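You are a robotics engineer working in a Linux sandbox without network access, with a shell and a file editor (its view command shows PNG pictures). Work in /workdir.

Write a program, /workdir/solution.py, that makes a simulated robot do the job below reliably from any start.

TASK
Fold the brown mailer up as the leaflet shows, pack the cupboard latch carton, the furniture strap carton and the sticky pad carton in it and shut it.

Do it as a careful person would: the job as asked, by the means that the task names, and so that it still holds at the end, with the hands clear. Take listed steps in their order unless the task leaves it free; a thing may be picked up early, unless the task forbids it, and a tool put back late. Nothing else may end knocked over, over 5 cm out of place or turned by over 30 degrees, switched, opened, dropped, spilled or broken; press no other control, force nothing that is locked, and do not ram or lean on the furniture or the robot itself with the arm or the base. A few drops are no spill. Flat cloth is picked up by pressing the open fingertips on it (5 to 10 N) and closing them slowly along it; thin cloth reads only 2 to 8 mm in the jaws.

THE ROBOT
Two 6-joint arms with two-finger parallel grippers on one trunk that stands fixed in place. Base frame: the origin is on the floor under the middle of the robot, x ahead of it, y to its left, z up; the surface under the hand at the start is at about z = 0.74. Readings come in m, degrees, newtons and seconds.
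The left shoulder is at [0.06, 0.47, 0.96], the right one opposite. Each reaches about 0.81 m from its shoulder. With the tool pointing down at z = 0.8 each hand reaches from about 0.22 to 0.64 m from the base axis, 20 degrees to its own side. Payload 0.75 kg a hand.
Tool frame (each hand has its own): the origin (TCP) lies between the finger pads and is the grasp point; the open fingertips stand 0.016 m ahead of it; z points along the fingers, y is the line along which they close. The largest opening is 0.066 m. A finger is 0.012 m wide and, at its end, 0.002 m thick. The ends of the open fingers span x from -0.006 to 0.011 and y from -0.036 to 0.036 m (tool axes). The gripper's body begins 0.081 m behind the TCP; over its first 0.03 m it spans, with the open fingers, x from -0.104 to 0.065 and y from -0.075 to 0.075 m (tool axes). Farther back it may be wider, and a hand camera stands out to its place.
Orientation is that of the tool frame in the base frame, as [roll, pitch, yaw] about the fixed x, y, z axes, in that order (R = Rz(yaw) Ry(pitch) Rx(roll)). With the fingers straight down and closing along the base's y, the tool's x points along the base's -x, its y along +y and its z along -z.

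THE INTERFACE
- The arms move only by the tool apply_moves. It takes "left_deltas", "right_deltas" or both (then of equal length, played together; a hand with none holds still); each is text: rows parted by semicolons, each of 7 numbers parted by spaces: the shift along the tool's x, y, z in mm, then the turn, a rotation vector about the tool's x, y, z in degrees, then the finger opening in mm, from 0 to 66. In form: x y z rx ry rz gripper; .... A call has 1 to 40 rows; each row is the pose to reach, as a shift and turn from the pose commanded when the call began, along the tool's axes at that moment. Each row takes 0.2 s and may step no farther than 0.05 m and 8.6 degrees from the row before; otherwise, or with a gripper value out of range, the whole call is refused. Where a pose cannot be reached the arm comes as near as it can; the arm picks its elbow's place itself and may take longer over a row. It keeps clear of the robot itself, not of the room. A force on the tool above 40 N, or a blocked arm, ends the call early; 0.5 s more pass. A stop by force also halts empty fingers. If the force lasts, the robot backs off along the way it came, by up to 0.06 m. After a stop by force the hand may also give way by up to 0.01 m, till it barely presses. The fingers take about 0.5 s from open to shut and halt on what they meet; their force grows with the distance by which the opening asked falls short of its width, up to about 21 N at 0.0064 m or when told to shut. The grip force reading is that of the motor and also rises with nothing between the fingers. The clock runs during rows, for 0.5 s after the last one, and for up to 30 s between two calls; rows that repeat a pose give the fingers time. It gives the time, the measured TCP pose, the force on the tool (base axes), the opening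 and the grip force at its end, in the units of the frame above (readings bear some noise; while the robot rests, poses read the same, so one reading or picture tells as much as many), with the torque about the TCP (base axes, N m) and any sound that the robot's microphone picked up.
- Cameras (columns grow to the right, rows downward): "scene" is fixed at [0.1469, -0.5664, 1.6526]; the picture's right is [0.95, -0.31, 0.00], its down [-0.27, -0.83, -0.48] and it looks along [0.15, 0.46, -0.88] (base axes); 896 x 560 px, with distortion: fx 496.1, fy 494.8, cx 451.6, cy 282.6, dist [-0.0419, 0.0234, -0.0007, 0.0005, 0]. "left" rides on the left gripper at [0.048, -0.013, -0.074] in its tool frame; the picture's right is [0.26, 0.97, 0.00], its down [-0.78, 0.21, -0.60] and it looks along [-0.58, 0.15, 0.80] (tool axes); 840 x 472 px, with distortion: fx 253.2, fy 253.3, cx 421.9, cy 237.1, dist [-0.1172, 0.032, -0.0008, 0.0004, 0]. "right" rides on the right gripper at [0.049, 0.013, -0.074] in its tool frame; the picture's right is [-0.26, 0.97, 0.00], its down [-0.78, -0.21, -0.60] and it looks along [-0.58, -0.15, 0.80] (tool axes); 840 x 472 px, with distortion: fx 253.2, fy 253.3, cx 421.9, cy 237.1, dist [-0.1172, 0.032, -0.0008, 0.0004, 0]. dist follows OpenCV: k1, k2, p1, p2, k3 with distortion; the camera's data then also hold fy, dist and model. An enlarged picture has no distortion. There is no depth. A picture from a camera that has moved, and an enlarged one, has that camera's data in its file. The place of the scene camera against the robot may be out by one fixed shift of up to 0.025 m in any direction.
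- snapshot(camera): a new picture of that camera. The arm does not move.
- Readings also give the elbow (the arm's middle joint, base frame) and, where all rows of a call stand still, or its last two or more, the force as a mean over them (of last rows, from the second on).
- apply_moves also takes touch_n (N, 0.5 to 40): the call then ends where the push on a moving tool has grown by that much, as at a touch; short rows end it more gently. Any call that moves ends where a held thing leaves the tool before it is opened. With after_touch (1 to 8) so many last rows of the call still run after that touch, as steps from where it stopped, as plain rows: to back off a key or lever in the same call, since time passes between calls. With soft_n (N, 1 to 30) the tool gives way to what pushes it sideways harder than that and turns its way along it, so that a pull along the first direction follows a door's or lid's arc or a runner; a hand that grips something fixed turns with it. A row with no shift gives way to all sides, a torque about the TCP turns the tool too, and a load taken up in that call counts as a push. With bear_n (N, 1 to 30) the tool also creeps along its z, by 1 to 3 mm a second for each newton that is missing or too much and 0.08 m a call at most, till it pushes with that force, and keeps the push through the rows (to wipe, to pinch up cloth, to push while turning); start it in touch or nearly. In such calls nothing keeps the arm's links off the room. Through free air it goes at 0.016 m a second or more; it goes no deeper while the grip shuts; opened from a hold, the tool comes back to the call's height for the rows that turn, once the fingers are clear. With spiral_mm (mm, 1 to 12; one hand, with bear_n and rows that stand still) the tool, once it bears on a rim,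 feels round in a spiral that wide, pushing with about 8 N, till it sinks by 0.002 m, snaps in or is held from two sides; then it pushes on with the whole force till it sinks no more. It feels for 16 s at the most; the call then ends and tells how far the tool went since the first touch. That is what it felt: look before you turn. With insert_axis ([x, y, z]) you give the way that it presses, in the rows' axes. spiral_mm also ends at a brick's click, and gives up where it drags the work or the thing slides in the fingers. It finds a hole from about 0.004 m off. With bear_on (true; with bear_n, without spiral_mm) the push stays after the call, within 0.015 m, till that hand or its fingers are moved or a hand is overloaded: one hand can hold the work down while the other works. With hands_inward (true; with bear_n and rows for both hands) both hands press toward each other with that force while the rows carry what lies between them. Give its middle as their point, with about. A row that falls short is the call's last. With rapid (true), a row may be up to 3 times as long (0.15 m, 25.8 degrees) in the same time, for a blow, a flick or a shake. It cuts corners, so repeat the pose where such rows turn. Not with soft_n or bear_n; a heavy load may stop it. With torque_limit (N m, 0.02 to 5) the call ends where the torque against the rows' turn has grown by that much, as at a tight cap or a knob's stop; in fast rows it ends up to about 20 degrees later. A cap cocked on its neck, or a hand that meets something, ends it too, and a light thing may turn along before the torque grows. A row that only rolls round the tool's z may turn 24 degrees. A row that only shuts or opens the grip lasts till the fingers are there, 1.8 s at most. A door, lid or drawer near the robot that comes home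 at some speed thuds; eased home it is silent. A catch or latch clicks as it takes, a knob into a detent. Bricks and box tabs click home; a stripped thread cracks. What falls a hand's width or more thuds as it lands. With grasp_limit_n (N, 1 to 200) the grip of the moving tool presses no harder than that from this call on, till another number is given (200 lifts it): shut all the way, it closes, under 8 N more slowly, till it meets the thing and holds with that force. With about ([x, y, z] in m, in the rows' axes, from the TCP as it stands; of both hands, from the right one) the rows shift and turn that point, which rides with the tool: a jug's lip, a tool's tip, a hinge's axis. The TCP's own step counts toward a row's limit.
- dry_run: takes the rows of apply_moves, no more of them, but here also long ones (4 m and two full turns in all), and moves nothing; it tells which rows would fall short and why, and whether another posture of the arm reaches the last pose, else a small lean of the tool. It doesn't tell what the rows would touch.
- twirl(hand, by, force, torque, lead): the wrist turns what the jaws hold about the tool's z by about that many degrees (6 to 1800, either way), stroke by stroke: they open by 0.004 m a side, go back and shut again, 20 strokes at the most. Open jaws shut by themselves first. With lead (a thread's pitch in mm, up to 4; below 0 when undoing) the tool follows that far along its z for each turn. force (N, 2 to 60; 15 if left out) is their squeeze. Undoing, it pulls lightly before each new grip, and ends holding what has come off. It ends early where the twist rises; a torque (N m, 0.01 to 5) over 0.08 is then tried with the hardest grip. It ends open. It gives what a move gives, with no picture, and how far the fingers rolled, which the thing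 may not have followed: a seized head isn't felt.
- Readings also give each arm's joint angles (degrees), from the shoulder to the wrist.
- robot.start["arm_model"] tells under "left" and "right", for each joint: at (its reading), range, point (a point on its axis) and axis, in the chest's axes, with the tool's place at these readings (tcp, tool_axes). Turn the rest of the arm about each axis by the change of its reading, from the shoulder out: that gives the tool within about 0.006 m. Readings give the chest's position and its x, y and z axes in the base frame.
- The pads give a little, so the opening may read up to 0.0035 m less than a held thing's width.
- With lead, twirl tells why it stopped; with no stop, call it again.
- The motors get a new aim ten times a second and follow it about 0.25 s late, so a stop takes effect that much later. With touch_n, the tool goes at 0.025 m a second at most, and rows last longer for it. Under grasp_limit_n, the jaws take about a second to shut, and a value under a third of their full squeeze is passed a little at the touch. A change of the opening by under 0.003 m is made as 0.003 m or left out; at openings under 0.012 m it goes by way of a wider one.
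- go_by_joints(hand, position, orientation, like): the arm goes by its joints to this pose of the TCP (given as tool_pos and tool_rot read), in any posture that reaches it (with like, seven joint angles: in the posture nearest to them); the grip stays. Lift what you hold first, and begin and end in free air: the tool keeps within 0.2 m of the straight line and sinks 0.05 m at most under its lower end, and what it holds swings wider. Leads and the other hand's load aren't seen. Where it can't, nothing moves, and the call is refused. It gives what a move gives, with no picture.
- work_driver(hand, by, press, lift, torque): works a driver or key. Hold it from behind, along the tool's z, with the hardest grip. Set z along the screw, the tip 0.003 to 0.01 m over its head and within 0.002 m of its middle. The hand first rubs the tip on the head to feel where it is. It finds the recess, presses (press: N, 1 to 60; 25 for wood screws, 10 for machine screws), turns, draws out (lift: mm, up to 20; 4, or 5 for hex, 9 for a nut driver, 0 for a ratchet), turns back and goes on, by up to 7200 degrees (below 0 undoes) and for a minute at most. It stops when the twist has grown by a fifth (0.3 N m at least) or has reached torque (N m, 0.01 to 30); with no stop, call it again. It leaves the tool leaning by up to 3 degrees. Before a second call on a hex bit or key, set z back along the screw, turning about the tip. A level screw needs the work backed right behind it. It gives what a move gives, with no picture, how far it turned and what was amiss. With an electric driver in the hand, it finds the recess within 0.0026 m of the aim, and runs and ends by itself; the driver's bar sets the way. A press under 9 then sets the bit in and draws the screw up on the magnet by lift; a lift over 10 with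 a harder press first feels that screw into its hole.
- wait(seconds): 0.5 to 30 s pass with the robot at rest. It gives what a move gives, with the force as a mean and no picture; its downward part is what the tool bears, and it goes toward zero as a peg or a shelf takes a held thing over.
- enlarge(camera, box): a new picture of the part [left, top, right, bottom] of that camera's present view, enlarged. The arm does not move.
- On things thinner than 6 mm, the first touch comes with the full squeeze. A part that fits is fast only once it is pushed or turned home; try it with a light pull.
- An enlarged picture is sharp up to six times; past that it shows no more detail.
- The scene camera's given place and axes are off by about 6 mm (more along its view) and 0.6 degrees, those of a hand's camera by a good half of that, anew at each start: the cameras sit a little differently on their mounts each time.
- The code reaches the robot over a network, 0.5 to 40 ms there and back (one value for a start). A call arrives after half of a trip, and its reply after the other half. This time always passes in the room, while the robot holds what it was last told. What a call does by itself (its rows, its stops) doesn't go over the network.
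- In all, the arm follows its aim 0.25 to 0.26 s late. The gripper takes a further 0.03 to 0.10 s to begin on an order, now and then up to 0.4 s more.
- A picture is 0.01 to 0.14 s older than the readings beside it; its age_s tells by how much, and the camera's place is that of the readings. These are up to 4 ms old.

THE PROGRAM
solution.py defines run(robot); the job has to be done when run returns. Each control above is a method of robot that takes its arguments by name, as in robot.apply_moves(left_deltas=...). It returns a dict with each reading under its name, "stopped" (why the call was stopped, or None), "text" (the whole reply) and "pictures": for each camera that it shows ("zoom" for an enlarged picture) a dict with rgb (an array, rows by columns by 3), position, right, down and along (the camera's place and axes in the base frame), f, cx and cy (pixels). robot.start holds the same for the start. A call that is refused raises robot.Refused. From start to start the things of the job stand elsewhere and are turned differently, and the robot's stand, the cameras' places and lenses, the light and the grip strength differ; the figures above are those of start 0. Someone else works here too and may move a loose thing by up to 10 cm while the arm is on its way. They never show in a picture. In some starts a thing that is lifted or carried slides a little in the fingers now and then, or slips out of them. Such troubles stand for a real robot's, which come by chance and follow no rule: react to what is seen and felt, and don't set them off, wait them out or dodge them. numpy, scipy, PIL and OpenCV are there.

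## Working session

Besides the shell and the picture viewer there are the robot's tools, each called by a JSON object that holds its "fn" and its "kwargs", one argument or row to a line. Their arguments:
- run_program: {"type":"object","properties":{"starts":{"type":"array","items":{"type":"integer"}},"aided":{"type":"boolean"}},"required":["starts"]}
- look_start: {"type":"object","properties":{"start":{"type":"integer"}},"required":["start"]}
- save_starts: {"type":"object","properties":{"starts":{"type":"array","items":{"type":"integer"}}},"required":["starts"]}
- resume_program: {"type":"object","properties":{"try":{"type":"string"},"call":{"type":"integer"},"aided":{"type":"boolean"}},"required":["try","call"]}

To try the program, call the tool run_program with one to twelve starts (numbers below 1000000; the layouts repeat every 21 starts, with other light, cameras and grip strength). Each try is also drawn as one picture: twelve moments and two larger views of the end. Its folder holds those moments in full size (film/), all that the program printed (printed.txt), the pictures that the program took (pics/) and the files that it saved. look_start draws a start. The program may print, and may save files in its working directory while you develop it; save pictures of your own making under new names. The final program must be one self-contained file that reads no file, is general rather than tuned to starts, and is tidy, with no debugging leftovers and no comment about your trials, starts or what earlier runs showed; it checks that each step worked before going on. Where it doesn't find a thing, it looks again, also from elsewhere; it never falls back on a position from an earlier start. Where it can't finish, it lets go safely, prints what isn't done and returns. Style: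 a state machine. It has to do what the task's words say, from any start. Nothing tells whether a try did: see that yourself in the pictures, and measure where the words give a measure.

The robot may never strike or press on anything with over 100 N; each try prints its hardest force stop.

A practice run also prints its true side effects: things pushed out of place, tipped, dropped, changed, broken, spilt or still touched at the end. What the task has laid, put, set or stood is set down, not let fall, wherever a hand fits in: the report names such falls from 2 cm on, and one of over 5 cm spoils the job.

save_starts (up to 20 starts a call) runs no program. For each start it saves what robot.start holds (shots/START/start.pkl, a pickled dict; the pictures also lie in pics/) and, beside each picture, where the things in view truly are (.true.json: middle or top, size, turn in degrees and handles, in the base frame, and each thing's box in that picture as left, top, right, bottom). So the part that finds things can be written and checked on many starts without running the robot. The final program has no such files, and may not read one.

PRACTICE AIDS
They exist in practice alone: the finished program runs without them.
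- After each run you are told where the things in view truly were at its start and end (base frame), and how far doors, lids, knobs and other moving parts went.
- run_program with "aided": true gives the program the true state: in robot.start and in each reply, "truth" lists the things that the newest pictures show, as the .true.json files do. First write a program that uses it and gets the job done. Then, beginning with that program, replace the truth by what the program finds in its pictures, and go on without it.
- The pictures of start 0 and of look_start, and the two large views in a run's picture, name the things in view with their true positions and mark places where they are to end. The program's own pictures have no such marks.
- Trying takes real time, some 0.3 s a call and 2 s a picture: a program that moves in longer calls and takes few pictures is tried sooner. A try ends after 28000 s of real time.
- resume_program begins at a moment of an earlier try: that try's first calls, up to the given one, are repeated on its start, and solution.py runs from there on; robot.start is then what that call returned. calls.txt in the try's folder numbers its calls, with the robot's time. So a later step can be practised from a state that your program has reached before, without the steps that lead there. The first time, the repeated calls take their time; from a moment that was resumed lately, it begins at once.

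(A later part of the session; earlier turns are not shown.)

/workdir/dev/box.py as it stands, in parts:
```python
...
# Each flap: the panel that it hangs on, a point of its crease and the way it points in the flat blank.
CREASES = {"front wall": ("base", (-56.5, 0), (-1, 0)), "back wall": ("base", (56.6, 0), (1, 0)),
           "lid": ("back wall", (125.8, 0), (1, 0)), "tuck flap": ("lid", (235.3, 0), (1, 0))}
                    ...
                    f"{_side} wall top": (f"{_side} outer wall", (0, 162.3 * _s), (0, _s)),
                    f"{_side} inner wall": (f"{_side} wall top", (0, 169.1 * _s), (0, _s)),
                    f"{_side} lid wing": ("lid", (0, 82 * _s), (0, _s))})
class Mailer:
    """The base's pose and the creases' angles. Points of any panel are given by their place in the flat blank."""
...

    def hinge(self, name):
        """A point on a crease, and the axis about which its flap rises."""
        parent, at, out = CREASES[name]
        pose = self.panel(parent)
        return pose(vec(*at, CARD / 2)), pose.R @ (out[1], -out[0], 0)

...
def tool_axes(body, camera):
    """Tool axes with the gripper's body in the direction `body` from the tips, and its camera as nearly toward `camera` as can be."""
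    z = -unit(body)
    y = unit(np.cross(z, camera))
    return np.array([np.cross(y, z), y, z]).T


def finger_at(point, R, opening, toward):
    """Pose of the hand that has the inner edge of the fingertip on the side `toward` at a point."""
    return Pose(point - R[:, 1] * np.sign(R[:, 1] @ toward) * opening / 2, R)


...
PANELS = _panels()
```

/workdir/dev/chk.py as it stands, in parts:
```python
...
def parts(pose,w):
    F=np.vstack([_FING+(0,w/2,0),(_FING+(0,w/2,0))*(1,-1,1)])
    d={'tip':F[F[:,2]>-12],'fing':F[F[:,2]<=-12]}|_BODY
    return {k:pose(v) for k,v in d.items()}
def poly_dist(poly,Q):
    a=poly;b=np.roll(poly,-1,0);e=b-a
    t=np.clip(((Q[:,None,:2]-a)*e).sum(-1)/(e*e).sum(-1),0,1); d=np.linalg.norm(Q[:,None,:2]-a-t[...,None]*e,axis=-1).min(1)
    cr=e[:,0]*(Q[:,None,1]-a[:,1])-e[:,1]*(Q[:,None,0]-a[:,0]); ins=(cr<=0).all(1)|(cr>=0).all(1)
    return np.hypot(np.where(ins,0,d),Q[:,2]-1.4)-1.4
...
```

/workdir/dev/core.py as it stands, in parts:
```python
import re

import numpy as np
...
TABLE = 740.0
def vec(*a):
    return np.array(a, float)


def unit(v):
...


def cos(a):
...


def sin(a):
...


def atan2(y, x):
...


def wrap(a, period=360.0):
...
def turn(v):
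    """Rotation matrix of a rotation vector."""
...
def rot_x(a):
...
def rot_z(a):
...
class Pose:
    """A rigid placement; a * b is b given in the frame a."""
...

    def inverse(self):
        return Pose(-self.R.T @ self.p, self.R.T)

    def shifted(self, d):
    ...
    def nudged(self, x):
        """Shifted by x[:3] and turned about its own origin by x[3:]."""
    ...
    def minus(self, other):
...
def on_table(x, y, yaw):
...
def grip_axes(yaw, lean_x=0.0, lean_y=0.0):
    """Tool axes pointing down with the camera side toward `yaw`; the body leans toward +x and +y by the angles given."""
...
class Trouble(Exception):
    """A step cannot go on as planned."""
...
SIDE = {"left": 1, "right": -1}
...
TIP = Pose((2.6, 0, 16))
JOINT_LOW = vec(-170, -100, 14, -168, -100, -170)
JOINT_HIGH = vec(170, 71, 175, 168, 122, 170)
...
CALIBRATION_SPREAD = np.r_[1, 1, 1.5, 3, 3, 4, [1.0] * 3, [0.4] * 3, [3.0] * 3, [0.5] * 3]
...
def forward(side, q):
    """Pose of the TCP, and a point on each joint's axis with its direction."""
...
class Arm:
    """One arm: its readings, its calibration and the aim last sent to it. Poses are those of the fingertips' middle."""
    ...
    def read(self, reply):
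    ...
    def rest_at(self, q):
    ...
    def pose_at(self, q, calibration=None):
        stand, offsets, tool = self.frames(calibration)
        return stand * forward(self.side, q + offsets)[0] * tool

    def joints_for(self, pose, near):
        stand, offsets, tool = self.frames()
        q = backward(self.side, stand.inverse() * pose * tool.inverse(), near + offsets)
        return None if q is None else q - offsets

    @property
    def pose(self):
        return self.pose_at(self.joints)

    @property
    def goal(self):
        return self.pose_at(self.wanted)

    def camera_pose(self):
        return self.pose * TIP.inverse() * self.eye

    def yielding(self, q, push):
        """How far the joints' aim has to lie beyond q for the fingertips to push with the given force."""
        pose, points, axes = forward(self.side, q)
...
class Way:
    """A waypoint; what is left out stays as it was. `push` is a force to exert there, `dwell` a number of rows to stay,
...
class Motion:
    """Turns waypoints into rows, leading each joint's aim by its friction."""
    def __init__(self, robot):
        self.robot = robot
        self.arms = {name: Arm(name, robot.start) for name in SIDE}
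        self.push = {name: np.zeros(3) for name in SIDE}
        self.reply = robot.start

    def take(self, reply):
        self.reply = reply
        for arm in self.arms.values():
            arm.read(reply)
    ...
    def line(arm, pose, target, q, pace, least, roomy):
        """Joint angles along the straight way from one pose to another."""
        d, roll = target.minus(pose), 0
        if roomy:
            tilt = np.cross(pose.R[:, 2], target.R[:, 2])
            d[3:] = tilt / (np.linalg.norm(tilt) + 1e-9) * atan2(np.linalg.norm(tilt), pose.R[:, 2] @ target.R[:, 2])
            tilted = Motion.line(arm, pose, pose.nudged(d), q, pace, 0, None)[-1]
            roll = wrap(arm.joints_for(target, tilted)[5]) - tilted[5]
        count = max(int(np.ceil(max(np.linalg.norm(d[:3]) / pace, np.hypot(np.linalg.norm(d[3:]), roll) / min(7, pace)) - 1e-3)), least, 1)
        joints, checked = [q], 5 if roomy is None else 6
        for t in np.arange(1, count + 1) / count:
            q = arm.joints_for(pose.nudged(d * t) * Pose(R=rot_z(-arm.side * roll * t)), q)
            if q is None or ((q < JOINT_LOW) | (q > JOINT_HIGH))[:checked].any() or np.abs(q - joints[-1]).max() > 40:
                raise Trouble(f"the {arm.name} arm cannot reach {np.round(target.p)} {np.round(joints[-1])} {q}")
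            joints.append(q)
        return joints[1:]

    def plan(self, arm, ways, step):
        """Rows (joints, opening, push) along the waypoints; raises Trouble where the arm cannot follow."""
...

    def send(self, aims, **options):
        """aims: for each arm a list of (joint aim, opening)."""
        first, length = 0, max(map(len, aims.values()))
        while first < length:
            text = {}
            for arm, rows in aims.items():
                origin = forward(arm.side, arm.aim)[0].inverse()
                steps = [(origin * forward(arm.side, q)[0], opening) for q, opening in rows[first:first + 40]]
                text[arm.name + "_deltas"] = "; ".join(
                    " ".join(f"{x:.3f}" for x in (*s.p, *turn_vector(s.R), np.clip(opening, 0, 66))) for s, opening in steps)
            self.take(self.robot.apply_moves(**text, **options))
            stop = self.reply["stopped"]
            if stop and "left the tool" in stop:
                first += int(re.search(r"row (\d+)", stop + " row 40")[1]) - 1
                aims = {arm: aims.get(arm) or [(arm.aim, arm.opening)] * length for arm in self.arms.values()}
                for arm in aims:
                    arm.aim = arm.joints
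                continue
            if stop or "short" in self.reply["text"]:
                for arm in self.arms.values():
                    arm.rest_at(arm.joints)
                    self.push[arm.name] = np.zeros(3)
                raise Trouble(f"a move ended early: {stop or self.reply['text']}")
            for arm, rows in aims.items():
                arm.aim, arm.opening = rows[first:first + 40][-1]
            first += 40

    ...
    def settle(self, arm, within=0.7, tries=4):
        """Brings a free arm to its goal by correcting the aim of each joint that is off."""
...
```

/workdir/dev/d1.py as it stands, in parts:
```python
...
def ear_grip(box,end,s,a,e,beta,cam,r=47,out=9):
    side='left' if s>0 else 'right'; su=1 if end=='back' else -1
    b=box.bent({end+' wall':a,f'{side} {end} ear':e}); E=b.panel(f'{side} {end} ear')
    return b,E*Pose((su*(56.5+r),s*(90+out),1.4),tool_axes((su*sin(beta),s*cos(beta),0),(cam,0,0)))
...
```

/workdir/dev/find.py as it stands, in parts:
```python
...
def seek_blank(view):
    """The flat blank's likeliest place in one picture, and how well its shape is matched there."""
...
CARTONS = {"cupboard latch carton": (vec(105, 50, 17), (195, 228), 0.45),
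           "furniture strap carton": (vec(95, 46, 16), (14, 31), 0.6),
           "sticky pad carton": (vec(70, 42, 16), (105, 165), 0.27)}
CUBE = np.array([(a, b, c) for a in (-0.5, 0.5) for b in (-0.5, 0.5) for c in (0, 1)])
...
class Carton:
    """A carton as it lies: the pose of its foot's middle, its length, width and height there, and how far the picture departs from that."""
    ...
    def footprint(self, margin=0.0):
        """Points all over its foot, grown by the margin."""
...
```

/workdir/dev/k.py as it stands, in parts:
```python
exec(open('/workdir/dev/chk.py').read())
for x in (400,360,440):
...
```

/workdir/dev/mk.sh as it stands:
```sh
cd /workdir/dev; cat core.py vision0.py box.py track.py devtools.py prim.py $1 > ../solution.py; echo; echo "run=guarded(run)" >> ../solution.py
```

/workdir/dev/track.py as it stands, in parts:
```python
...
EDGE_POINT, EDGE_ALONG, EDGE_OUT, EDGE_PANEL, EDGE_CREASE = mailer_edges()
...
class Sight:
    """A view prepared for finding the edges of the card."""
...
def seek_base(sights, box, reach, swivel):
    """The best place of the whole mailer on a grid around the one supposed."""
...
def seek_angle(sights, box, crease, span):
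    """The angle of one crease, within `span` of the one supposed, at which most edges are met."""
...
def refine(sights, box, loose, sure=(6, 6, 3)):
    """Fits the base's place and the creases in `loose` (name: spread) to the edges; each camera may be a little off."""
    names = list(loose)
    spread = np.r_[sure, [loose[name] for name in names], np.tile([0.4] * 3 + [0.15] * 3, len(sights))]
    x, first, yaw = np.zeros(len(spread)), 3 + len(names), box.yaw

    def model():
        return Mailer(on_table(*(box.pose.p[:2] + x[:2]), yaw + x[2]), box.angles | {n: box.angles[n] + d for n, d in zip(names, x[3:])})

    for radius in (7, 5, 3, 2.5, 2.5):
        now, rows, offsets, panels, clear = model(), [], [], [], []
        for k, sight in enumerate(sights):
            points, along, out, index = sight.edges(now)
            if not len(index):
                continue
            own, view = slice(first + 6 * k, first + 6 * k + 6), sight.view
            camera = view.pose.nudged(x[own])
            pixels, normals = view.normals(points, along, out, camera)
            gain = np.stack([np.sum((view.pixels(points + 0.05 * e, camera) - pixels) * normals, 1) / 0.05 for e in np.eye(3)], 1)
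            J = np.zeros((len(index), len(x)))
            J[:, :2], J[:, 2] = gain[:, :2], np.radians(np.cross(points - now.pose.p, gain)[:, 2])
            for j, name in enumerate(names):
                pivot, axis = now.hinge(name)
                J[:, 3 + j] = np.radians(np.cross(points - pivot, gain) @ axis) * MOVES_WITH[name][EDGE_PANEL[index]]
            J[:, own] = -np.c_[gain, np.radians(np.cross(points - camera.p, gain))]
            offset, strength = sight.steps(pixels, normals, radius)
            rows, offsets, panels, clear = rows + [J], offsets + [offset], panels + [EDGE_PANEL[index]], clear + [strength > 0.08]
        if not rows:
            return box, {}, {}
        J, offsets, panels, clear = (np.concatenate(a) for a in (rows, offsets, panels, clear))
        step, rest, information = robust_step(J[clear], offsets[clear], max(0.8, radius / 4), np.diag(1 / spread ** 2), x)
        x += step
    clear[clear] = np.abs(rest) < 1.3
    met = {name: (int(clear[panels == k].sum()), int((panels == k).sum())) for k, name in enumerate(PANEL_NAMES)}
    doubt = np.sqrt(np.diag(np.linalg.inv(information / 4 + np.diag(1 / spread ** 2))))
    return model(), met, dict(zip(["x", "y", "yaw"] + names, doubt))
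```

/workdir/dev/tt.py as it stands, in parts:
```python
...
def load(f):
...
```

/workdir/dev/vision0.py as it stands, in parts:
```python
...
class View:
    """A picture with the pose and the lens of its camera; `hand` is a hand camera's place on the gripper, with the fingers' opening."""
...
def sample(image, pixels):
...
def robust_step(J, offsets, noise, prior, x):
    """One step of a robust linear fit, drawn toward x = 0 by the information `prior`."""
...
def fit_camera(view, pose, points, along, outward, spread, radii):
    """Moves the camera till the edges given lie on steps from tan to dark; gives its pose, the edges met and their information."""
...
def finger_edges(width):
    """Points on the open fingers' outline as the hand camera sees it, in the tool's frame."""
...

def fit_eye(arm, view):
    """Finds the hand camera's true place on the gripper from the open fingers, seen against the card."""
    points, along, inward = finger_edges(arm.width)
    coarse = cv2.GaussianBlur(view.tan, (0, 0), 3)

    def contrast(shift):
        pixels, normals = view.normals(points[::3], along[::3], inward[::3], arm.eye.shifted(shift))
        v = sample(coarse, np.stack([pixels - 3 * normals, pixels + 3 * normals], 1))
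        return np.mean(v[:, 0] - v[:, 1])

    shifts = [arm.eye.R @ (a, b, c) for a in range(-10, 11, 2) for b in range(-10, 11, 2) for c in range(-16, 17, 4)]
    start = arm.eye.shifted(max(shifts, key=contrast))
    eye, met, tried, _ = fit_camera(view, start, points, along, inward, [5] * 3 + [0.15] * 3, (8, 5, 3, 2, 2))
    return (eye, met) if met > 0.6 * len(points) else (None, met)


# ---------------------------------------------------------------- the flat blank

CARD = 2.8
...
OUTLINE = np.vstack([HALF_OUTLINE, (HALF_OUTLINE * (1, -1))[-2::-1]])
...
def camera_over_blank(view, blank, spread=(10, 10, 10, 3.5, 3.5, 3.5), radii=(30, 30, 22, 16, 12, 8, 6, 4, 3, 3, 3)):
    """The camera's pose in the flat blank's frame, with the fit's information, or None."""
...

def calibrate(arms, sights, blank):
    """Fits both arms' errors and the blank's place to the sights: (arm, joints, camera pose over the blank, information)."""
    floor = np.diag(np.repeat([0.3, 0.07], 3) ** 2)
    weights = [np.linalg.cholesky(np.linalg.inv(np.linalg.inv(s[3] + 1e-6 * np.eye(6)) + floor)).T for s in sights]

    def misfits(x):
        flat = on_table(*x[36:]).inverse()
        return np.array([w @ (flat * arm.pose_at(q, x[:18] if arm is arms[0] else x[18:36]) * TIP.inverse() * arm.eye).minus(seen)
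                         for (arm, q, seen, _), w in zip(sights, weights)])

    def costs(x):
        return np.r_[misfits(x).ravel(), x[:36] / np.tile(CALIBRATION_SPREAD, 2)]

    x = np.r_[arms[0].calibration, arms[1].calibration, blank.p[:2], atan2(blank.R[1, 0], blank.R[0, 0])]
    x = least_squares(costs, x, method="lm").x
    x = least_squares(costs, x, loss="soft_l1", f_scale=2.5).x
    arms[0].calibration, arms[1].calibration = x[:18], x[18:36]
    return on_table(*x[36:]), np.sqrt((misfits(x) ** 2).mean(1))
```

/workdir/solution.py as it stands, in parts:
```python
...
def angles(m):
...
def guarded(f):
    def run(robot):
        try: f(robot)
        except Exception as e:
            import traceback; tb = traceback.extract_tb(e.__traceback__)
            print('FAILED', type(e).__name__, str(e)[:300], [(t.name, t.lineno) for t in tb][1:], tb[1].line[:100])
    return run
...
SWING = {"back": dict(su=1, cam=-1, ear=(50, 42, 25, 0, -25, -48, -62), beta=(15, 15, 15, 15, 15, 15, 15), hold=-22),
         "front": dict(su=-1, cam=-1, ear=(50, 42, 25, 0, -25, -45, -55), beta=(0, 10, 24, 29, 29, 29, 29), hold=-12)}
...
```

View /workdir/v/a.png

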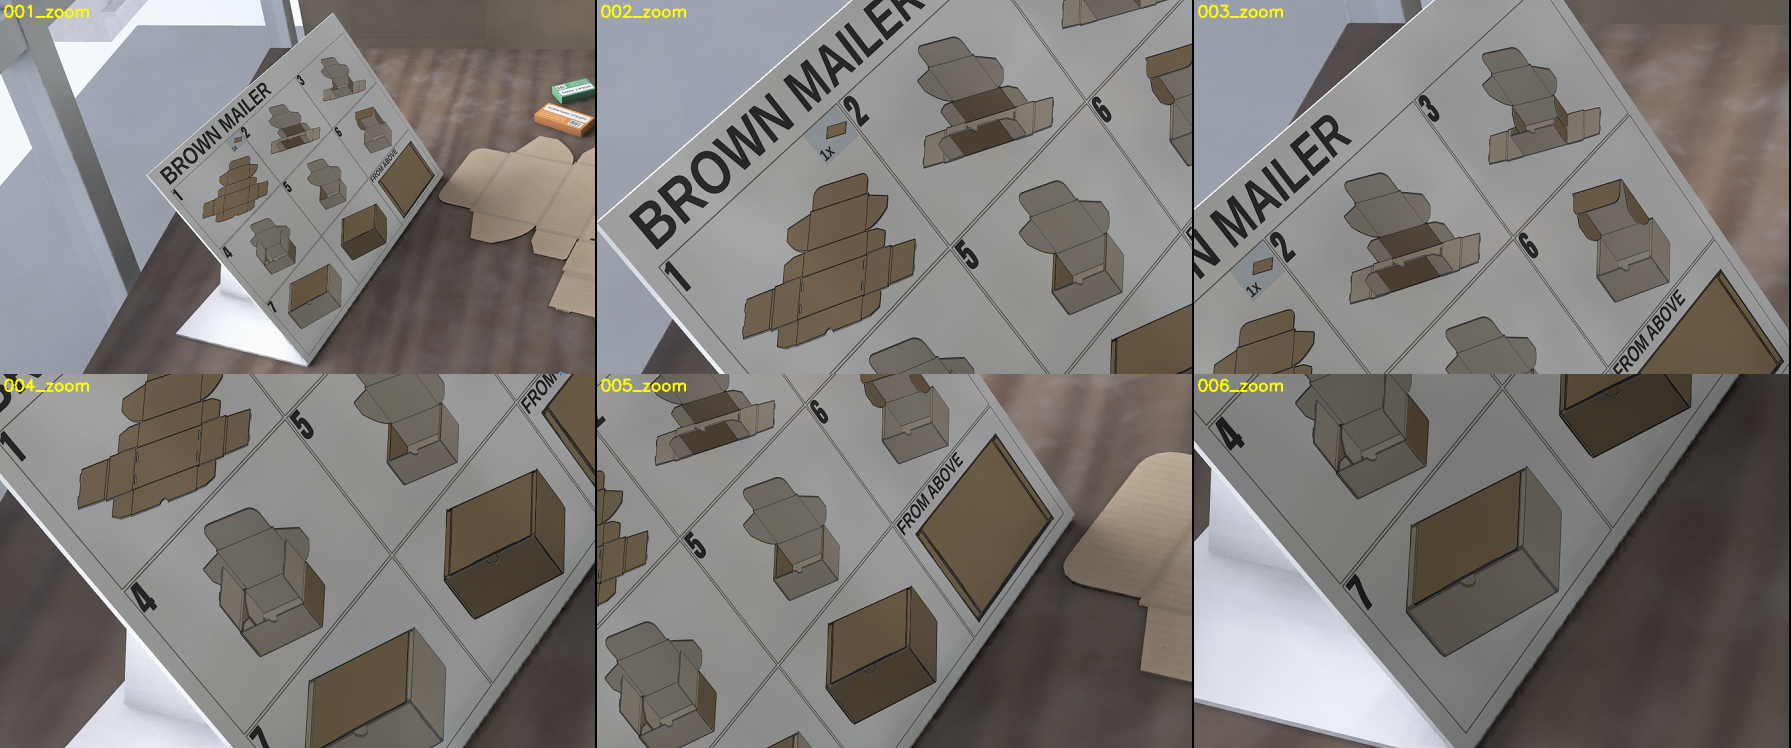

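```bash
cd /workdir/dev; cat tt.py | head -20; cat > lay.py <<'E'
for _f in ('core','vision0','box','track','find'): exec(open('/workdir/dev/%s.py'%_f).read())
import pickle,json,glob
np.set_printoptions(precision=1,suppress=True,linewidth=200)
for n in range(20):
    s=pickle.load(open(f'/workdir/shots/{n}/start.pkl','rb')); T={}
    for f in glob.glob(f'/workdir/shots/{n}/pics/*.true.json'):
        d=json.load(open(f)); d=d if isinstance(d,list) else d.get('things',d)
        for t in d: T[t['name']]=t
    o=[]
    for k in ['brown mailer']+list(CARTONS)+[k for k in T if 'leaf' in k or 'sheet' in k]:
        t=T.get(k); o.append('-' if not t else '%4.0f %4.0f %4.0f'%(t['centre'][0]*1e3,t['centre'][1]*1e3,wrap(t['yaw']+90*(k=='brown mailer'),180)))
    e=[]
    for a in SIDE:
        A=Arm(a,s); v=View(s['pictures'][a]); E=forward(A.side,A.joints)[0].inverse()*v.pose; e.append(E.minus(A.eye))
    print('%2d'%n,' | '.join(o),'|',e[0],e[1][:3])
E
python3 lay.py
```

```text
import pickle,sys,time
for _f in ('core','vision0','box','track','find'): exec(open('/workdir/dev/%s.py'%_f).read())
np.set_printoptions(precision=1, suppress=True, linewidth=170)
ab=lambda n:''.join(x[0] for x in n.split()) if ' ' in n else n
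def load(f):
    d=pickle.load(open(f,'rb')); v=View(d['pic'],Pose(*d['pose'])); hand=None
    c=d['cam'].rstrip('z')
    if c in d['hands']:
        p,R,w=d['hands'][c]; hand=((Pose(p,R)*TIP.inverse()).inverse()*v.pose,w)
    return d,View(d['pic'],Pose(*d['pose']),hand),hand
def overlay(sight,box,scale=1):
    im=np.ascontiguousarray(np.clip(sight.view.rgb[:,:,::-1]*1.3,0,255).astype(np.uint8))
    P,a,o,i=sight.edges(box)
    if len(i):
        px,n=sight.view.normals(P,a,o); off,st=sight.steps(px,n,2.5)
        for q,g in zip(px,(st>.08)&(abs(off)<1.5)): cv2.circle(im,tuple(np.int32(q*16)),18,(0,255,0) if g else (0,0,255),-1,cv2.LINE_AA,4)
    return im
def say(box,met,doubt): return '%s %.1f '%(box.pose.p[:2],box.yaw)+' '.join('%s=%.0f~%.1f'%(ab(k),box.angles[k],v) for k,v in doubt.items() if k in CREASES)+' | %d/%d'%tuple(np.sum(list(met.values()),0))+' d%s'%np.array([doubt[k] for k in('x','y','yaw')])
 0  301  -75   15 |  304  376   76 |  282 -457  -41 |  483 -263  -56 | [0.  0.1 0.1 0.  0.1 0. ] [-0.4 -0.1  0.1]
 1  265  -19  -12 |  427  373   87 |  389 -391   80 |  368 -262  -32 | [-0.1 -0.3 -0.1 -0.1  0.  -0. ] [ 0.4 -0.7 -0.2]
 2  323  -35  -19 |  394  347  -29 |  433 -279  -31 |  417 -375   26 | [ 0.2 -0.   0.  -0.1 -0.   0. ] [-0.4  0.2  0.1]
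 3  341  -25  -26 |  358  362  -57 |  340 -331  -56 |  497 -289   84 | [-0.   0.1 -0.  -0.   0.  -0. ] [0.2 0.3 0.4]
 4  273 -112  -10 |  238  341   33 |  366 -356   24 |  539 -358   18 | [ 0.1  0.3 -0.4 -0.  -0.1 -0.1] [-0.2  0.8  0.1]
 5  313   41  -38 |  341  345   62 |  295 -305  -25 |  515 -247  -71 | [-0.  -0.2 -0.1  0.  -0.  -0.1] [0.4 0.4 0.2]
 6  301 -150    8 |  428  332  -36 |  326 -365   42 |  464 -388   46 | [ 0.2 -0.1 -0.2 -0.  -0.   0. ] [-0.3  0.5  0.1]
 7  285 -137   15 |  275  312   40 |  266 -467  -56 |  487 -342  -72 | [-0.1 -0.1 -0.5 -0.  -0.   0. ] [ 0.4 -0.4 -0. ]
 8  311   50    5 |  454  399   65 |  259 -317   28 |  483 -250   32 | [ 0.6 -0.6  0.4 -0.  -0.   0. ] [ 0.1 -0.4  0.2]
 9  309   18   18 |  358  319  -37 |  246 -340   61 |  618 -249    5 | [ 0.1 -0.  -0.4  0.  -0.  -0.1] [0.6 0.4 0.6]
10  291  -82   28 |  287  332   51 |  282 -386    1 |  418 -379   -3 | [-0.1 -0.2 -0.2  0.   0.  -0.1] [-0.4 -0.4  0.1]
11  251   15   21 |  460  358  -22 |  441 -230    2 |  332 -329   31 | [ 0.2 -0.1 -0.2 -0.1 -0.  -0.1] [ 0.7 -0.   0.1]
12  324  -58   30 |  290  308  -42 |  458 -244   75 |  318 -347   -7 | [-0.3  0.1  0.2  0.   0.  -0.1] [0.3 0.8 0.1]
13  324   98  -26 |  242  402   54 |  257 -316   67 |  520 -302   44 | [-0.1  0.  -0.2  0.1 -0.   0.1] [-0.2 -0.6  0.2]
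14  337    7   27 |  265  344   -2 |  361 -457  -30 |  371 -316  -22 | [-0.3 -0.3 -0.4 -0.  -0.  -0. ] [-0.1 -0.6 -0. ]
15  324  -86  -34 |  265  318   -2 |  298 -396   36 |  498 -371  -66 | [-0.1 -0.1 -0.1 -0.   0.   0. ] [0.8 0.2 0. ]
16  314  -88  -26 |  433  357   84 |  442 -423    1 |  514 -292  -17 | [ 0.2  0.1 -0.2 -0.1 -0.  -0.1] [0.9 0.2 0. ]
17  357  -15   31 |  311  303  -33 |  304 -263  -79 |  534 -287   60 | [ 0.1  0.1 -0.2  0.   0.   0. ] [ 0.4  0.5 -0. ]
18  294   24   10 |  302  382   62 |  252 -408   53 |  496 -275  -67 | [-1.1  0.2  1.1 -0.  -0.1  0. ] [-0.1 -0.4  0.3]
19  328  -94   30 |  313  348   60 |  281 -349  -89 |  399 -396  -14 | [ 0.1  0.2 -0.4 -0.   0.  -0. ] [-0.8  0.1  0.1]
```

```bash
cd /workdir/dev; mkdir -p old; cp core.py vision0.py box.py track.py find.py devtools.py fake.py mk.sh old/; 
python3 - <<'E'
import re
s=open('core.py').read()
s=s.replace('''raise Trouble(f"the {arm.name} arm cannot reach {np.round(target.p)} {np.round(joints[-1])} {q}")''','''raise Trouble(f"the {arm.name} arm cannot reach {np.round(target.p)}")''')
s=s.replace('''        self.reply = robot.start

    def take(self, reply):
        self.reply = reply
''','''        self.clicks = 0

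    def take(self, reply):
        self.clicks += sum(line.count("click") for line in reply["text"].splitlines() if line.startswith("heard"))
''')
s=s.replace('''    def send(self, aims, **options):
        """aims: for each arm a list of (joint aim, opening)."""''','''    def reaches(self, arm, *ways):
        try:
            return bool(self.plan(arm, ways, 25.0))
        except Trouble:
            return False

    def send(self, aims, carrying=False, **options):
        """Plays rows of (joint aim, opening) for each arm. A flap that leaves the fingers ends nothing, a load that is carried does."""''')
s=s.replace('''            self.take(self.robot.apply_moves(**text, **options))
            stop = self.reply["stopped"]
            if stop and "left the tool" in stop:''','''            reply = self.robot.apply_moves(**text, **options)
            self.take(reply)
            stop = reply["stopped"]
            if stop and "left the tool" in stop and not carrying:''')
s=s.replace('''            if stop or "short" in self.reply["text"]:
                for arm in self.arms.values():
                    arm.rest_at(arm.joints)
                    self.push[arm.name] = np.zeros(3)
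                raise Trouble(f"a move ended early: {stop or self.reply['text']}")''','''            if stop or "short" in reply["text"]:
                for arm in self.arms.values():
                    arm.rest_at(arm.joints)
                    self.push[arm.name] = np.zeros(3)
                raise Trouble(f"a move ended early: {stop or 'a row fell short'}")''')
open('core.py','w').write(s)

s=open('vision0.py').read()
a=s.index('def fit_eye'); b=s.index('# ---------------------------------------------------------------- the flat blank')
s=s[:a]+'''def fit_eye(arm, views):
    """The hand camera's true place on the gripper, from the open fingers as several views show them against the card."""
    view = copy.copy(views[0])
    view.tan = np.float32(np.percentile([v.tan / np.percentile(v.tan, 97) for v in views], 75, axis=0))
    points, along, inward = finger_edges(arm.width)
    coarse = cv2.GaussianBlur(view.tan, (0, 0), 3)

    def contrast(shift):
        pixels, normals = view.normals(points[::3], along[::3], inward[::3], arm.eye.shifted(shift))
        v = sample(coarse, np.stack([pixels - 3 * normals, pixels + 3 * normals], 1))
        return np.mean(v[:, 0] - v[:, 1])

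    shifts = [arm.eye.R @ (a, b, c) for a in range(-10, 11, 2) for b in range(-10, 11, 2) for c in range(-16, 17, 4)]
    start = arm.eye.shifted(max(shifts, key=contrast))
    eye, met, _, _ = fit_camera(view, start, points, along, inward, [5] * 3 + [0.15] * 3, (8, 5, 3, 2, 2))
    return eye if met > 0.6 * len(points) else None


'''+s[b:]
a=s.index('def calibrate')
s=s[:a]+'''def calibrate(arms, rounds):
    """Fits both arms' errors to rounds of sights; a round is the blank's rough place with its sights, and a sight is
    (arm, joints, camera pose over the blank, information). Gives the errors, the blank's last place and the last round's misfits."""
    floor = np.diag(np.repeat([0.3, 0.07], 3) ** 2)
    sights = [(k, *sight) for k, (_, own) in enumerate(rounds) for sight in own]
    weights = [np.linalg.cholesky(np.linalg.inv(np.linalg.inv(s[4] + 1e-6 * np.eye(6)) + floor)).T for s in sights]

    def misfits(x):
        errors, blanks = dict(zip(arms, x[:36].reshape(2, 18))), [on_table(*b).inverse() for b in x[36:].reshape(-1, 3)]
        return np.array([w @ (blanks[k] * arm.pose_at(q, errors[arm]) * TIP.inverse() * arm.eye).minus(seen)
                         for (k, arm, q, seen, _), w in zip(sights, weights)])

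    def costs(x):
        return np.r_[misfits(x).ravel(), x[:36] / np.tile(CALIBRATION_SPREAD, 2)]

    x = np.concatenate([arm.calibration for arm in arms] + [(*blank.p[:2], blank.yaw) for blank, _ in rounds])
    x = least_squares(costs, x, method="lm").x
    x = least_squares(costs, x, loss="soft_l1", f_scale=2.5, max_nfev=15).x
    return x[:36].reshape(2, 18), on_table(*x[-3:]), np.sqrt((misfits(x)[-len(rounds[-1][1]):] ** 2).mean(1))
'''
open('vision0.py','w').write(s)
s=open('core.py').read()
s=s.replace('import re\n','import copy\nimport re\n',1)
s=s.replace('''    def inverse(self):
        return Pose(-self''','''    @property
    def yaw(self):
        return atan2(self.R[1, 0], self.R[0, 0])

    def inverse(self):
        return Pose(-self''')
open('core.py','w').write(s)
s=open('box.py').read()
s=s.replace('''    @property
    def yaw(self):
        return atan2(self.pose.R[1, 0], self.pose.R[0, 0])

''','')
s=s.replace('''    def hinge(self, name):''','''    def hinge(self, name):''')
open('box.py','w').write(s)
s=open('track.py').read().replace('box.yaw','box.pose.yaw'); open('track.py','w').write(s)
E
grep -n "heard" /workdir/runs/051_start2/*.txt | head; sed -n 1,5p /workdir/runs/051_start2/calls.txt | cut -c1-200; tail -3 /workdir/runs/054_start2/calls.txt | cut -c1-200; cat /workdir/shots/0/pics/000_scene.true.json | head -c 1500; python3 -c "
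import pickle;s=pickle.load(open('/workdir/shots/0/start.pkl','rb'));print([k for k in s]);print(s['text'][:300])"
```

```text
/workdir/runs/051_start2/printed.txt:14:TEXT heard: click, click
1 1.4 s go_by_joints
2 4.0 s apply_moves
3 4.7 s apply_moves
4 5.4 s apply_moves
5 6.2 s apply_moves
520 684.9 s enlarge
521 687.6 s apply_moves
522 687.6 s enlarge
{"time_s": 0.0, "things": [{"name": "brown mailer", "centre": [0.301, -0.075, 0.741], "size": [0.186, 0.113, 0.003], "yaw": -75.0, "tilt": 0, "foot_top_z": [0.74, 0.743], "box": [404, 233, 497, 323]}, {"name": "cupboard latch carton", "centre": [0.304, 0.376, 0.748], "size": [0.105, 0.05, 0.017], "yaw": 76.0, "tilt": 0, "foot_top_z": [0.74, 0.757], "box": [387, 110, 407, 145]}, {"name": "brown mailer inside", "top": [0.305, -0.074, 0.743], "size": [0.142, 0.086], "yaw": -75.0}, {"name": "furniture strap carton", "centre": [0.282, -0.457, 0.748], "size": [0.095, 0.046, 0.016], "yaw": 139.0, "tilt": 0, "foot_top_z": [0.74, 0.756], "box": [475, 433, 535, 481]}, {"name": "sticky pad carton", "centre": [0.483, -0.263, 0.748], "size": [0.07, 0.042, 0.016], "yaw": 124.0, "tilt": 0, "foot_top_z": [0.74, 0.756]}, {"name": "brown mailer left back ear", "centre": [0.359, 0.059, 0.741], "handles": [[0.35, 0.076, 0.741]], "moves": "turns", "axis": [0.97, 0.26, 0.0], "pivot": [0.367, 0.035, 0.741], "now": 0.0, "shut_open": [90.0, 0.0], "box": [439, 208, 474, 233]}, {"name": "brown mailer left outer wall", "centre": [0.269, 0.048, 0.741], "moves": "turns", "axis": [0.97, 0.26, 0.0], "pivot": [0.278, 0.015, 0.741], "now": -0.0, "shut_open": [90.0, 0.0], "box": [388, 212, 448, 256]}, {"name": "brown mailer left wall top", "centre": [0.259, 0.085, 0.741], "moves": "turns", "axis": [0.97, 0.26, 0.0], "pivot": [0.26, 0.082, 0.741], "now":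 0.0, "shut_open": [90.0, 0.0], "box": [388, 210, 431, 233['stopped', 'text', 't', 'left_tool_pos', 'left_tool_rot', 'left_wrist_force', 'left_ft_torque', 'left_gripper_width', 'left_gripper_force', 'left_joint angles', 'left_elbow', 'right_tool_pos', 'right_tool_rot', 'right_wrist_force', 'right_ft_torque', 'right_gripper_width', 'right_gripper_force', 'right_joint angles', 'right_elbow', 'chest position', 'chest axes', 'pictures', 'arm_model']
t: 0.0
left_tool_pos: [0.3491, 0.0435, 0.9686]
left_tool_rot: [179.2, -0.6, 179.7]
left_wrist_force: [-0.1, 0.2, 0.2]
left_ft_torque: [0.0, -0.02, -0.04]
left_gripper_width: 0.0659
left_gripper_force: 0.1
left_joint angles: [55.8, 34.4, 0.0, 56.7, 0.1, 89.9, 55.5]
left_elbow: [0.1831, 0.2892, 1.1743
```

```bash
cd /workdir/dev; cat > job.py <<'E'


# ---------------------------------------------------------------- plans

# Where the mailer's base is put: while it is flat, while its walls are folded, and while its lid is worked on.
FLAT_PLACE, WALL_PLACE, LID_PLACE = on_table(294, 0, 0), on_table(400, 0, 0), on_table(335, 0, 0)
WORK_WIDTH, WORK_DEPTH = 305, 600

# Poses of the left hand (x, y, z, yaw and leans); the right hand mirrors them.
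LOOKOUTS = [(290, 270, 1000, 180, 14, 0), (400, 330, 930, 180, 14, 0), (300, 150, 1020, 180, 14, -12)]
ROUGH_SIGHTS = [(340, 90, 840, 120, 0, 5), (300, 60, 890, 170, -5, 0), (400, 120, 850, 60, 15, 0), (350, 160, 870, 100, 0, -15),
                (320, 100, 820, 130, 10, 25)]
FINE_SIGHTS = [(340, 90, 830, 120, 0, 5), (380, 40, 800, 130, -15, 20), (300, 120, 790, 90, 0, 25), (440, 80, 800, 10, 10, 10),
               (280, 30, 800, 190, 15, 5), (330, 60, 790, 40, -10, 15), (370, 140, 810, 180, 0, 45)]

ENDS = {"back": 1, "front": -1}
SLIDE_SPOTS = [(0, 190), (35, 190), (190, 110), (90, 115), (150, 60)]

# While a wall swings up by its ear: the wall's angle, the ear's angle, and how far the hand rises above the ear's crease.
SWING_STOPS = (0, 30, 60, 90, 110, 130, 150)
SWING_EAR = {"back": (50, 42, 25, 0, -25, -48, -62), "front": (50, 42, 25, 0, -25, -45, -55)}
SWING_RISE = {"back": (15,) * 7, "front": (0, 10, 24, 29, 29, 29, 29)}
ROLLED = {"outer wall": 90.0, "wall top": 93.0, "inner wall": 87.0}

# Corners of the gripper's rail, camera and counterweight, from the fingertips.
GRIPPER = np.array([(x, y * s, -z) for xs, y, zs in (((-22, 18), 75, (81, 110)), ((25, 65), 22, (90, 125)), ((-107, -30), 22, (116, 156)))
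                    for x in xs for z in zs for s in (1, 0, -1)])
STAND_FRONT, STAND_TOP, FOOT_RADIUS = 170, 833, 100
CARTON_GRIP, FULL_GRIP, PINCH_DEPTH = 9, 200, 9.5


def gap(points, others):
    """The least level distance between two sets of points."""
    return cKDTree(points[:, :2]).query(others[:, :2])[0].min()


def gap_to_blank(carton, pose):
    outline = np.float32(OUTLINE)
    return -max(cv2.pointPolygonTest(outline, (p[0], p[1]), True) for p in pose.inverse()(carton.footprint()))


def room_to_stand(pose, side):
    """How far a gripper keeps from the robot's stand and from its arm's foot."""
    points = pose(GRIPPER)
    to_stand = np.hypot(np.maximum(points[:, 0] - STAND_FRONT, 0), np.maximum(points[:, 2] - STAND_TOP, 0))
    return min(to_stand.min(), (np.linalg.norm(points[:, :2] - (60, 470 * side), axis=1) - FOOT_RADIUS).min())


class Grasp:
    """A hand's pose on a carton, in the carton's frame, and its opening before it shuts."""

    def __init__(self, pose, opening, upright):
        self.pose, self.opening, self.upright = pose, opening, upright


def grasps(arm, carton, others):
    """Ways to take a carton across its width that the arm can reach, the plainest first."""
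    length, width, height = carton.size
    found = []
    for lean, tilt, end, along, opening in itertools.product(
            (0, 12, -12, 24, -24), (0, 7, -7), (1, -1), (0, 0.16, -0.16), (min(66, width + 22), width + 9)):
        held = Pose((along * length, 0, height - PINCH_DEPTH), turn((tilt, lean, 0)) @ tool_axes(Z, end * X))
        pose = carton.pose * held
        q = arm.joints_for(pose, vec(40, 0, 100, 0, 70, 0))
        if q is None or (q < JOINT_LOW + 8).any() or (q > JOINT_HIGH - 4).any() or room_to_stand(pose, arm.side) < 10:
            continue
        tips = pose([(x, y * (opening / 2 + 2), 0) for x in (-6, 6) for y in (1, -1)])
        blocked = any((np.abs(other.pose.inverse()(tips)[:, :2]) < other.size[:2] / 2 + 2).all(1).any() for other in others)
        cost = 100 * blocked + abs(lean) + 3 * abs(tilt) + 30 * abs(along) + 4 * (opening < width + 10) + abs(q[5]) / 100
        found.append((cost, Grasp(held, opening, lean == tilt == 0)))
    return [grasp for _, grasp in sorted(found, key=lambda item: item[0])]


# ---------------------------------------------------------------- skills

class Hands:
    """What the two hands can see and do."""

    def __init__(self, robot):
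        self.robot, self.motion = robot, Motion(robot)
        self.arms = self.left, self.right = [self.motion.arms[name] for name in SIDE]
        self.box, self.cartons, self.packed, self.rounds = None, {}, [], []

    def other(self, arm):
        return self.right if arm is self.left else self.left

    # ---- moving

    def go(self, arm, *ways, step=25.0, **options):
        """A move through free air."""
        self.motion.move({arm: ways}, step, **options)

    def work(self, arm, *ways, step=10.0, **options):
        """A move in touch with something."""
        self.motion.move({arm: ways}, step, free=False, **options)

    def travel(self, poses):
        """Takes each hand, open, to a pose in the clear: it first gets there and then turns, if it can."""
        paths = {}
        for arm, pose in poses.items():
            there = Way(pose, 66, roomy=True)
            options = [[Pose(pose.p, arm.goal.R), there], [Pose(arm.goal.p * (1, 1, 0) + pose.p[2] * Z, arm.goal.R), there], [there]]
            paths[arm] = next((ways for ways in options if self.motion.reaches(arm, *ways)), None)
            if paths[arm] is None:
                self.motion.swing(arm, pose, vec(50, 0, 100, 0, 70, 0))
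                paths[arm] = [there]
        self.motion.move(paths, 35)

    def stand_by(self, *arms):
        """Puts the hands beside the mailer, with their cameras on it."""
        x, y = np.clip(self.box.pose.p[:2] - (15, 0), (280, -80), (400, 80))
        self.travel({arm: Pose((x, y + 235 * arm.side, 905), tool_axes((0, 0.3 * arm.side, 1), arm.side * Y)) for arm in arms or self.arms})

    def release(self, arm, back=80):
        """Stops pushing, opens the fingers if they pinch something and draws the hand back along itself."""
        pose, pinching = arm.pose, arm.opening < arm.width - 1
        ways = [Way(pose, push=(0, 0, 0))] + [Way(opening=min(66, arm.width + 28), dwell=2)] * int(pinching)
        for distance in (back, back / 2, 0):
            if self.motion.reaches(arm, *ways, pose * Pose(-distance * Z)):
                return self.work(arm, *ways, pose * Pose(-distance * Z), step=15)

    def pinch(self, arm, way, what, least=1.0, most=4.0, step=10.0):
        """Shuts the fingers and checks by their opening that they hold the card."""
        self.work(arm, way, Way(opening=0, dwell=2), step=step)
        self.check_pinch(arm, what, least, most)

    @staticmethod
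    def check_pinch(arm, what, least=1.0, most=4.0):
        if not least < arm.width < most:
            raise Trouble(f"the {arm.name} hand does not hold the {what}")

    # ---- seeing

    def view(self, arm):
        reply = self.robot.snapshot(camera=arm.name)
        self.motion.take(reply)
        return View(reply["pictures"][arm.name], arm.camera_pose(), (arm.eye, arm.width))

    def scene(self):
        return View(self.robot.snapshot(camera="scene")["pictures"]["scene"])

    def look(self, arms=None, reach=8, seek=None, loose=None):
        """Fits the mailer's model to the hand cameras' pictures: its place within `reach`, the creases in `seek` within
        the spans given and those in `loose` by a little. Where the mailer is not there, it is sought farther off."""
        views, seek = [self.view(arm) for arm in arms or self.arms], seek or {}
        sights, fits = [Sight(view, self.box) for view in views], []
        for radius in (reach, 40, 130):
            box = self.box
            while radius >= 4:
                box, radius = seek_base(sights, box, radius, min(radius / 3, 24)), radius / 4 if radius > 24 else 0
            for name, span in seek.items():
                box = seek_angle(sights, box, name, span)
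            box, met, tried = refine(sights, box, dict.fromkeys(seek, 5) | (loose or {}))
            fits.append((met / max(tried, 60) - 0.03 * len(fits), box))
            if fits[-1][0] > 0.45:
                break
        share, box = max(fits, key=lambda fit: fit[0])
        if share < 0.3:
            raise Trouble("the mailer is not seen where it should be")
        self.box.pose, self.box.angles = box.pose, box.angles

    def look_in_place(self, arms=None, **options):
        """Like look, for a hand that is already close to the mailer."""
        before = self.box.pose
        self.look(arms, **options)
        if np.linalg.norm(self.box.pose.p - before.p) > 25 or abs(wrap(self.box.pose.yaw - before.yaw)) > 12:
            raise Trouble("the mailer has moved")

    def expect(self, name, low, high):
        if not low <= self.box.angles[name] <= high:
            raise Trouble(f"the {name} stands at {self.box.angles[name]:.0f} degrees")

    def lookouts(self):
        """Pictures of the table from one lookout after another."""
        for x, y, z, yaw, lean_x, lean_y in LOOKOUTS:
            self.travel({arm: Pose((x, y * arm.side, z), grip_axes(yaw, lean_x, lean_y * arm.side)) for arm in self.arms})
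            yield [self.view(arm) for arm in self.arms]

    def find_cartons(self, names):
        """Finds the cartons on the table, from more lookouts till each is seen whole."""
        seen = {name: [] for name in names}
        for views in self.lookouts():
            for name in names:
                seen[name] += filter(None, (seek_carton(view, name) for view in views))
            if all(any(carton.misfit < 2.5 for carton in seen[name]) for name in names):
                break
        for name in names:
            found = min(seen[name], key=lambda carton: carton.misfit, default=None) or seek_carton(self.scene(), name)
            if found is None:
                raise Trouble(f"the {name} is not in view")
            self.cartons[name] = found

    def measure_arms(self, poses):
        """Looks at the flat blank from several poses, and fits the arms' errors and the blank's place to what is seen."""
        sights = []
        for arm in self.arms:
            views = []
            for x, y, z, yaw, lean_x, lean_y in poses:
                way = Way(Pose((x, y * arm.side + self.box.pose.p[1] / 2, z), grip_axes(yaw * arm.side, lean_x, lean_y * arm.side)), 66)
                if self.motion.reaches(arm, way):
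                    self.go(arm, way, step=35)
                    views.append((self.view(arm), arm.joints))
            self.stand_by(arm)
            own = [(arm, q, *seen) for view, q in views for seen in [blank_from(view, self.box)] if seen]
            eye = fit_eye(arm, [view for view, _ in views]) if len(own) >= 3 else None
            if eye is None:
                raise Trouble(f"the {arm.name} camera does not see the flat mailer well enough")
            arm.eye, sights = eye, sights + own
        errors, pose, misfits = calibrate(self.arms, self.rounds + [(self.box.pose, sights)])
        if np.percentile(misfits, 75) > 3:
            raise Trouble("the views of the flat mailer do not agree")
        self.rounds.append((pose, sights))
        self.box.pose, (self.left.calibration, self.right.calibration) = pose, errors

    # ---- holding and moving the mailer

    def slide(self, target, within, within_angle):
        """Slides the mailer over the table under both hands' fingertips till it lies near the target."""
        for _ in range(6):
            start = self.box.pose
            d = target.minus(start)
            if np.linalg.norm(d[:2]) < within and abs(d[5]) < within_angle:
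                return
            path = [start.nudged(d * np.r_[min(1, 3 * t) if d[0] < 0 else t, [t] * 5]) for t in np.linspace(0, 1, 7)]
            spots = SLIDE_SPOTS[:2] if self.box.angles["back wall"] > 20 else SLIDE_SPOTS
            tracks = {}
            for arm in self.arms:
                options = [[Pose(pose((u, v * arm.side, CARD)), tool_axes(Z, arm.side * Y)) for pose in path] for u, v in spots]
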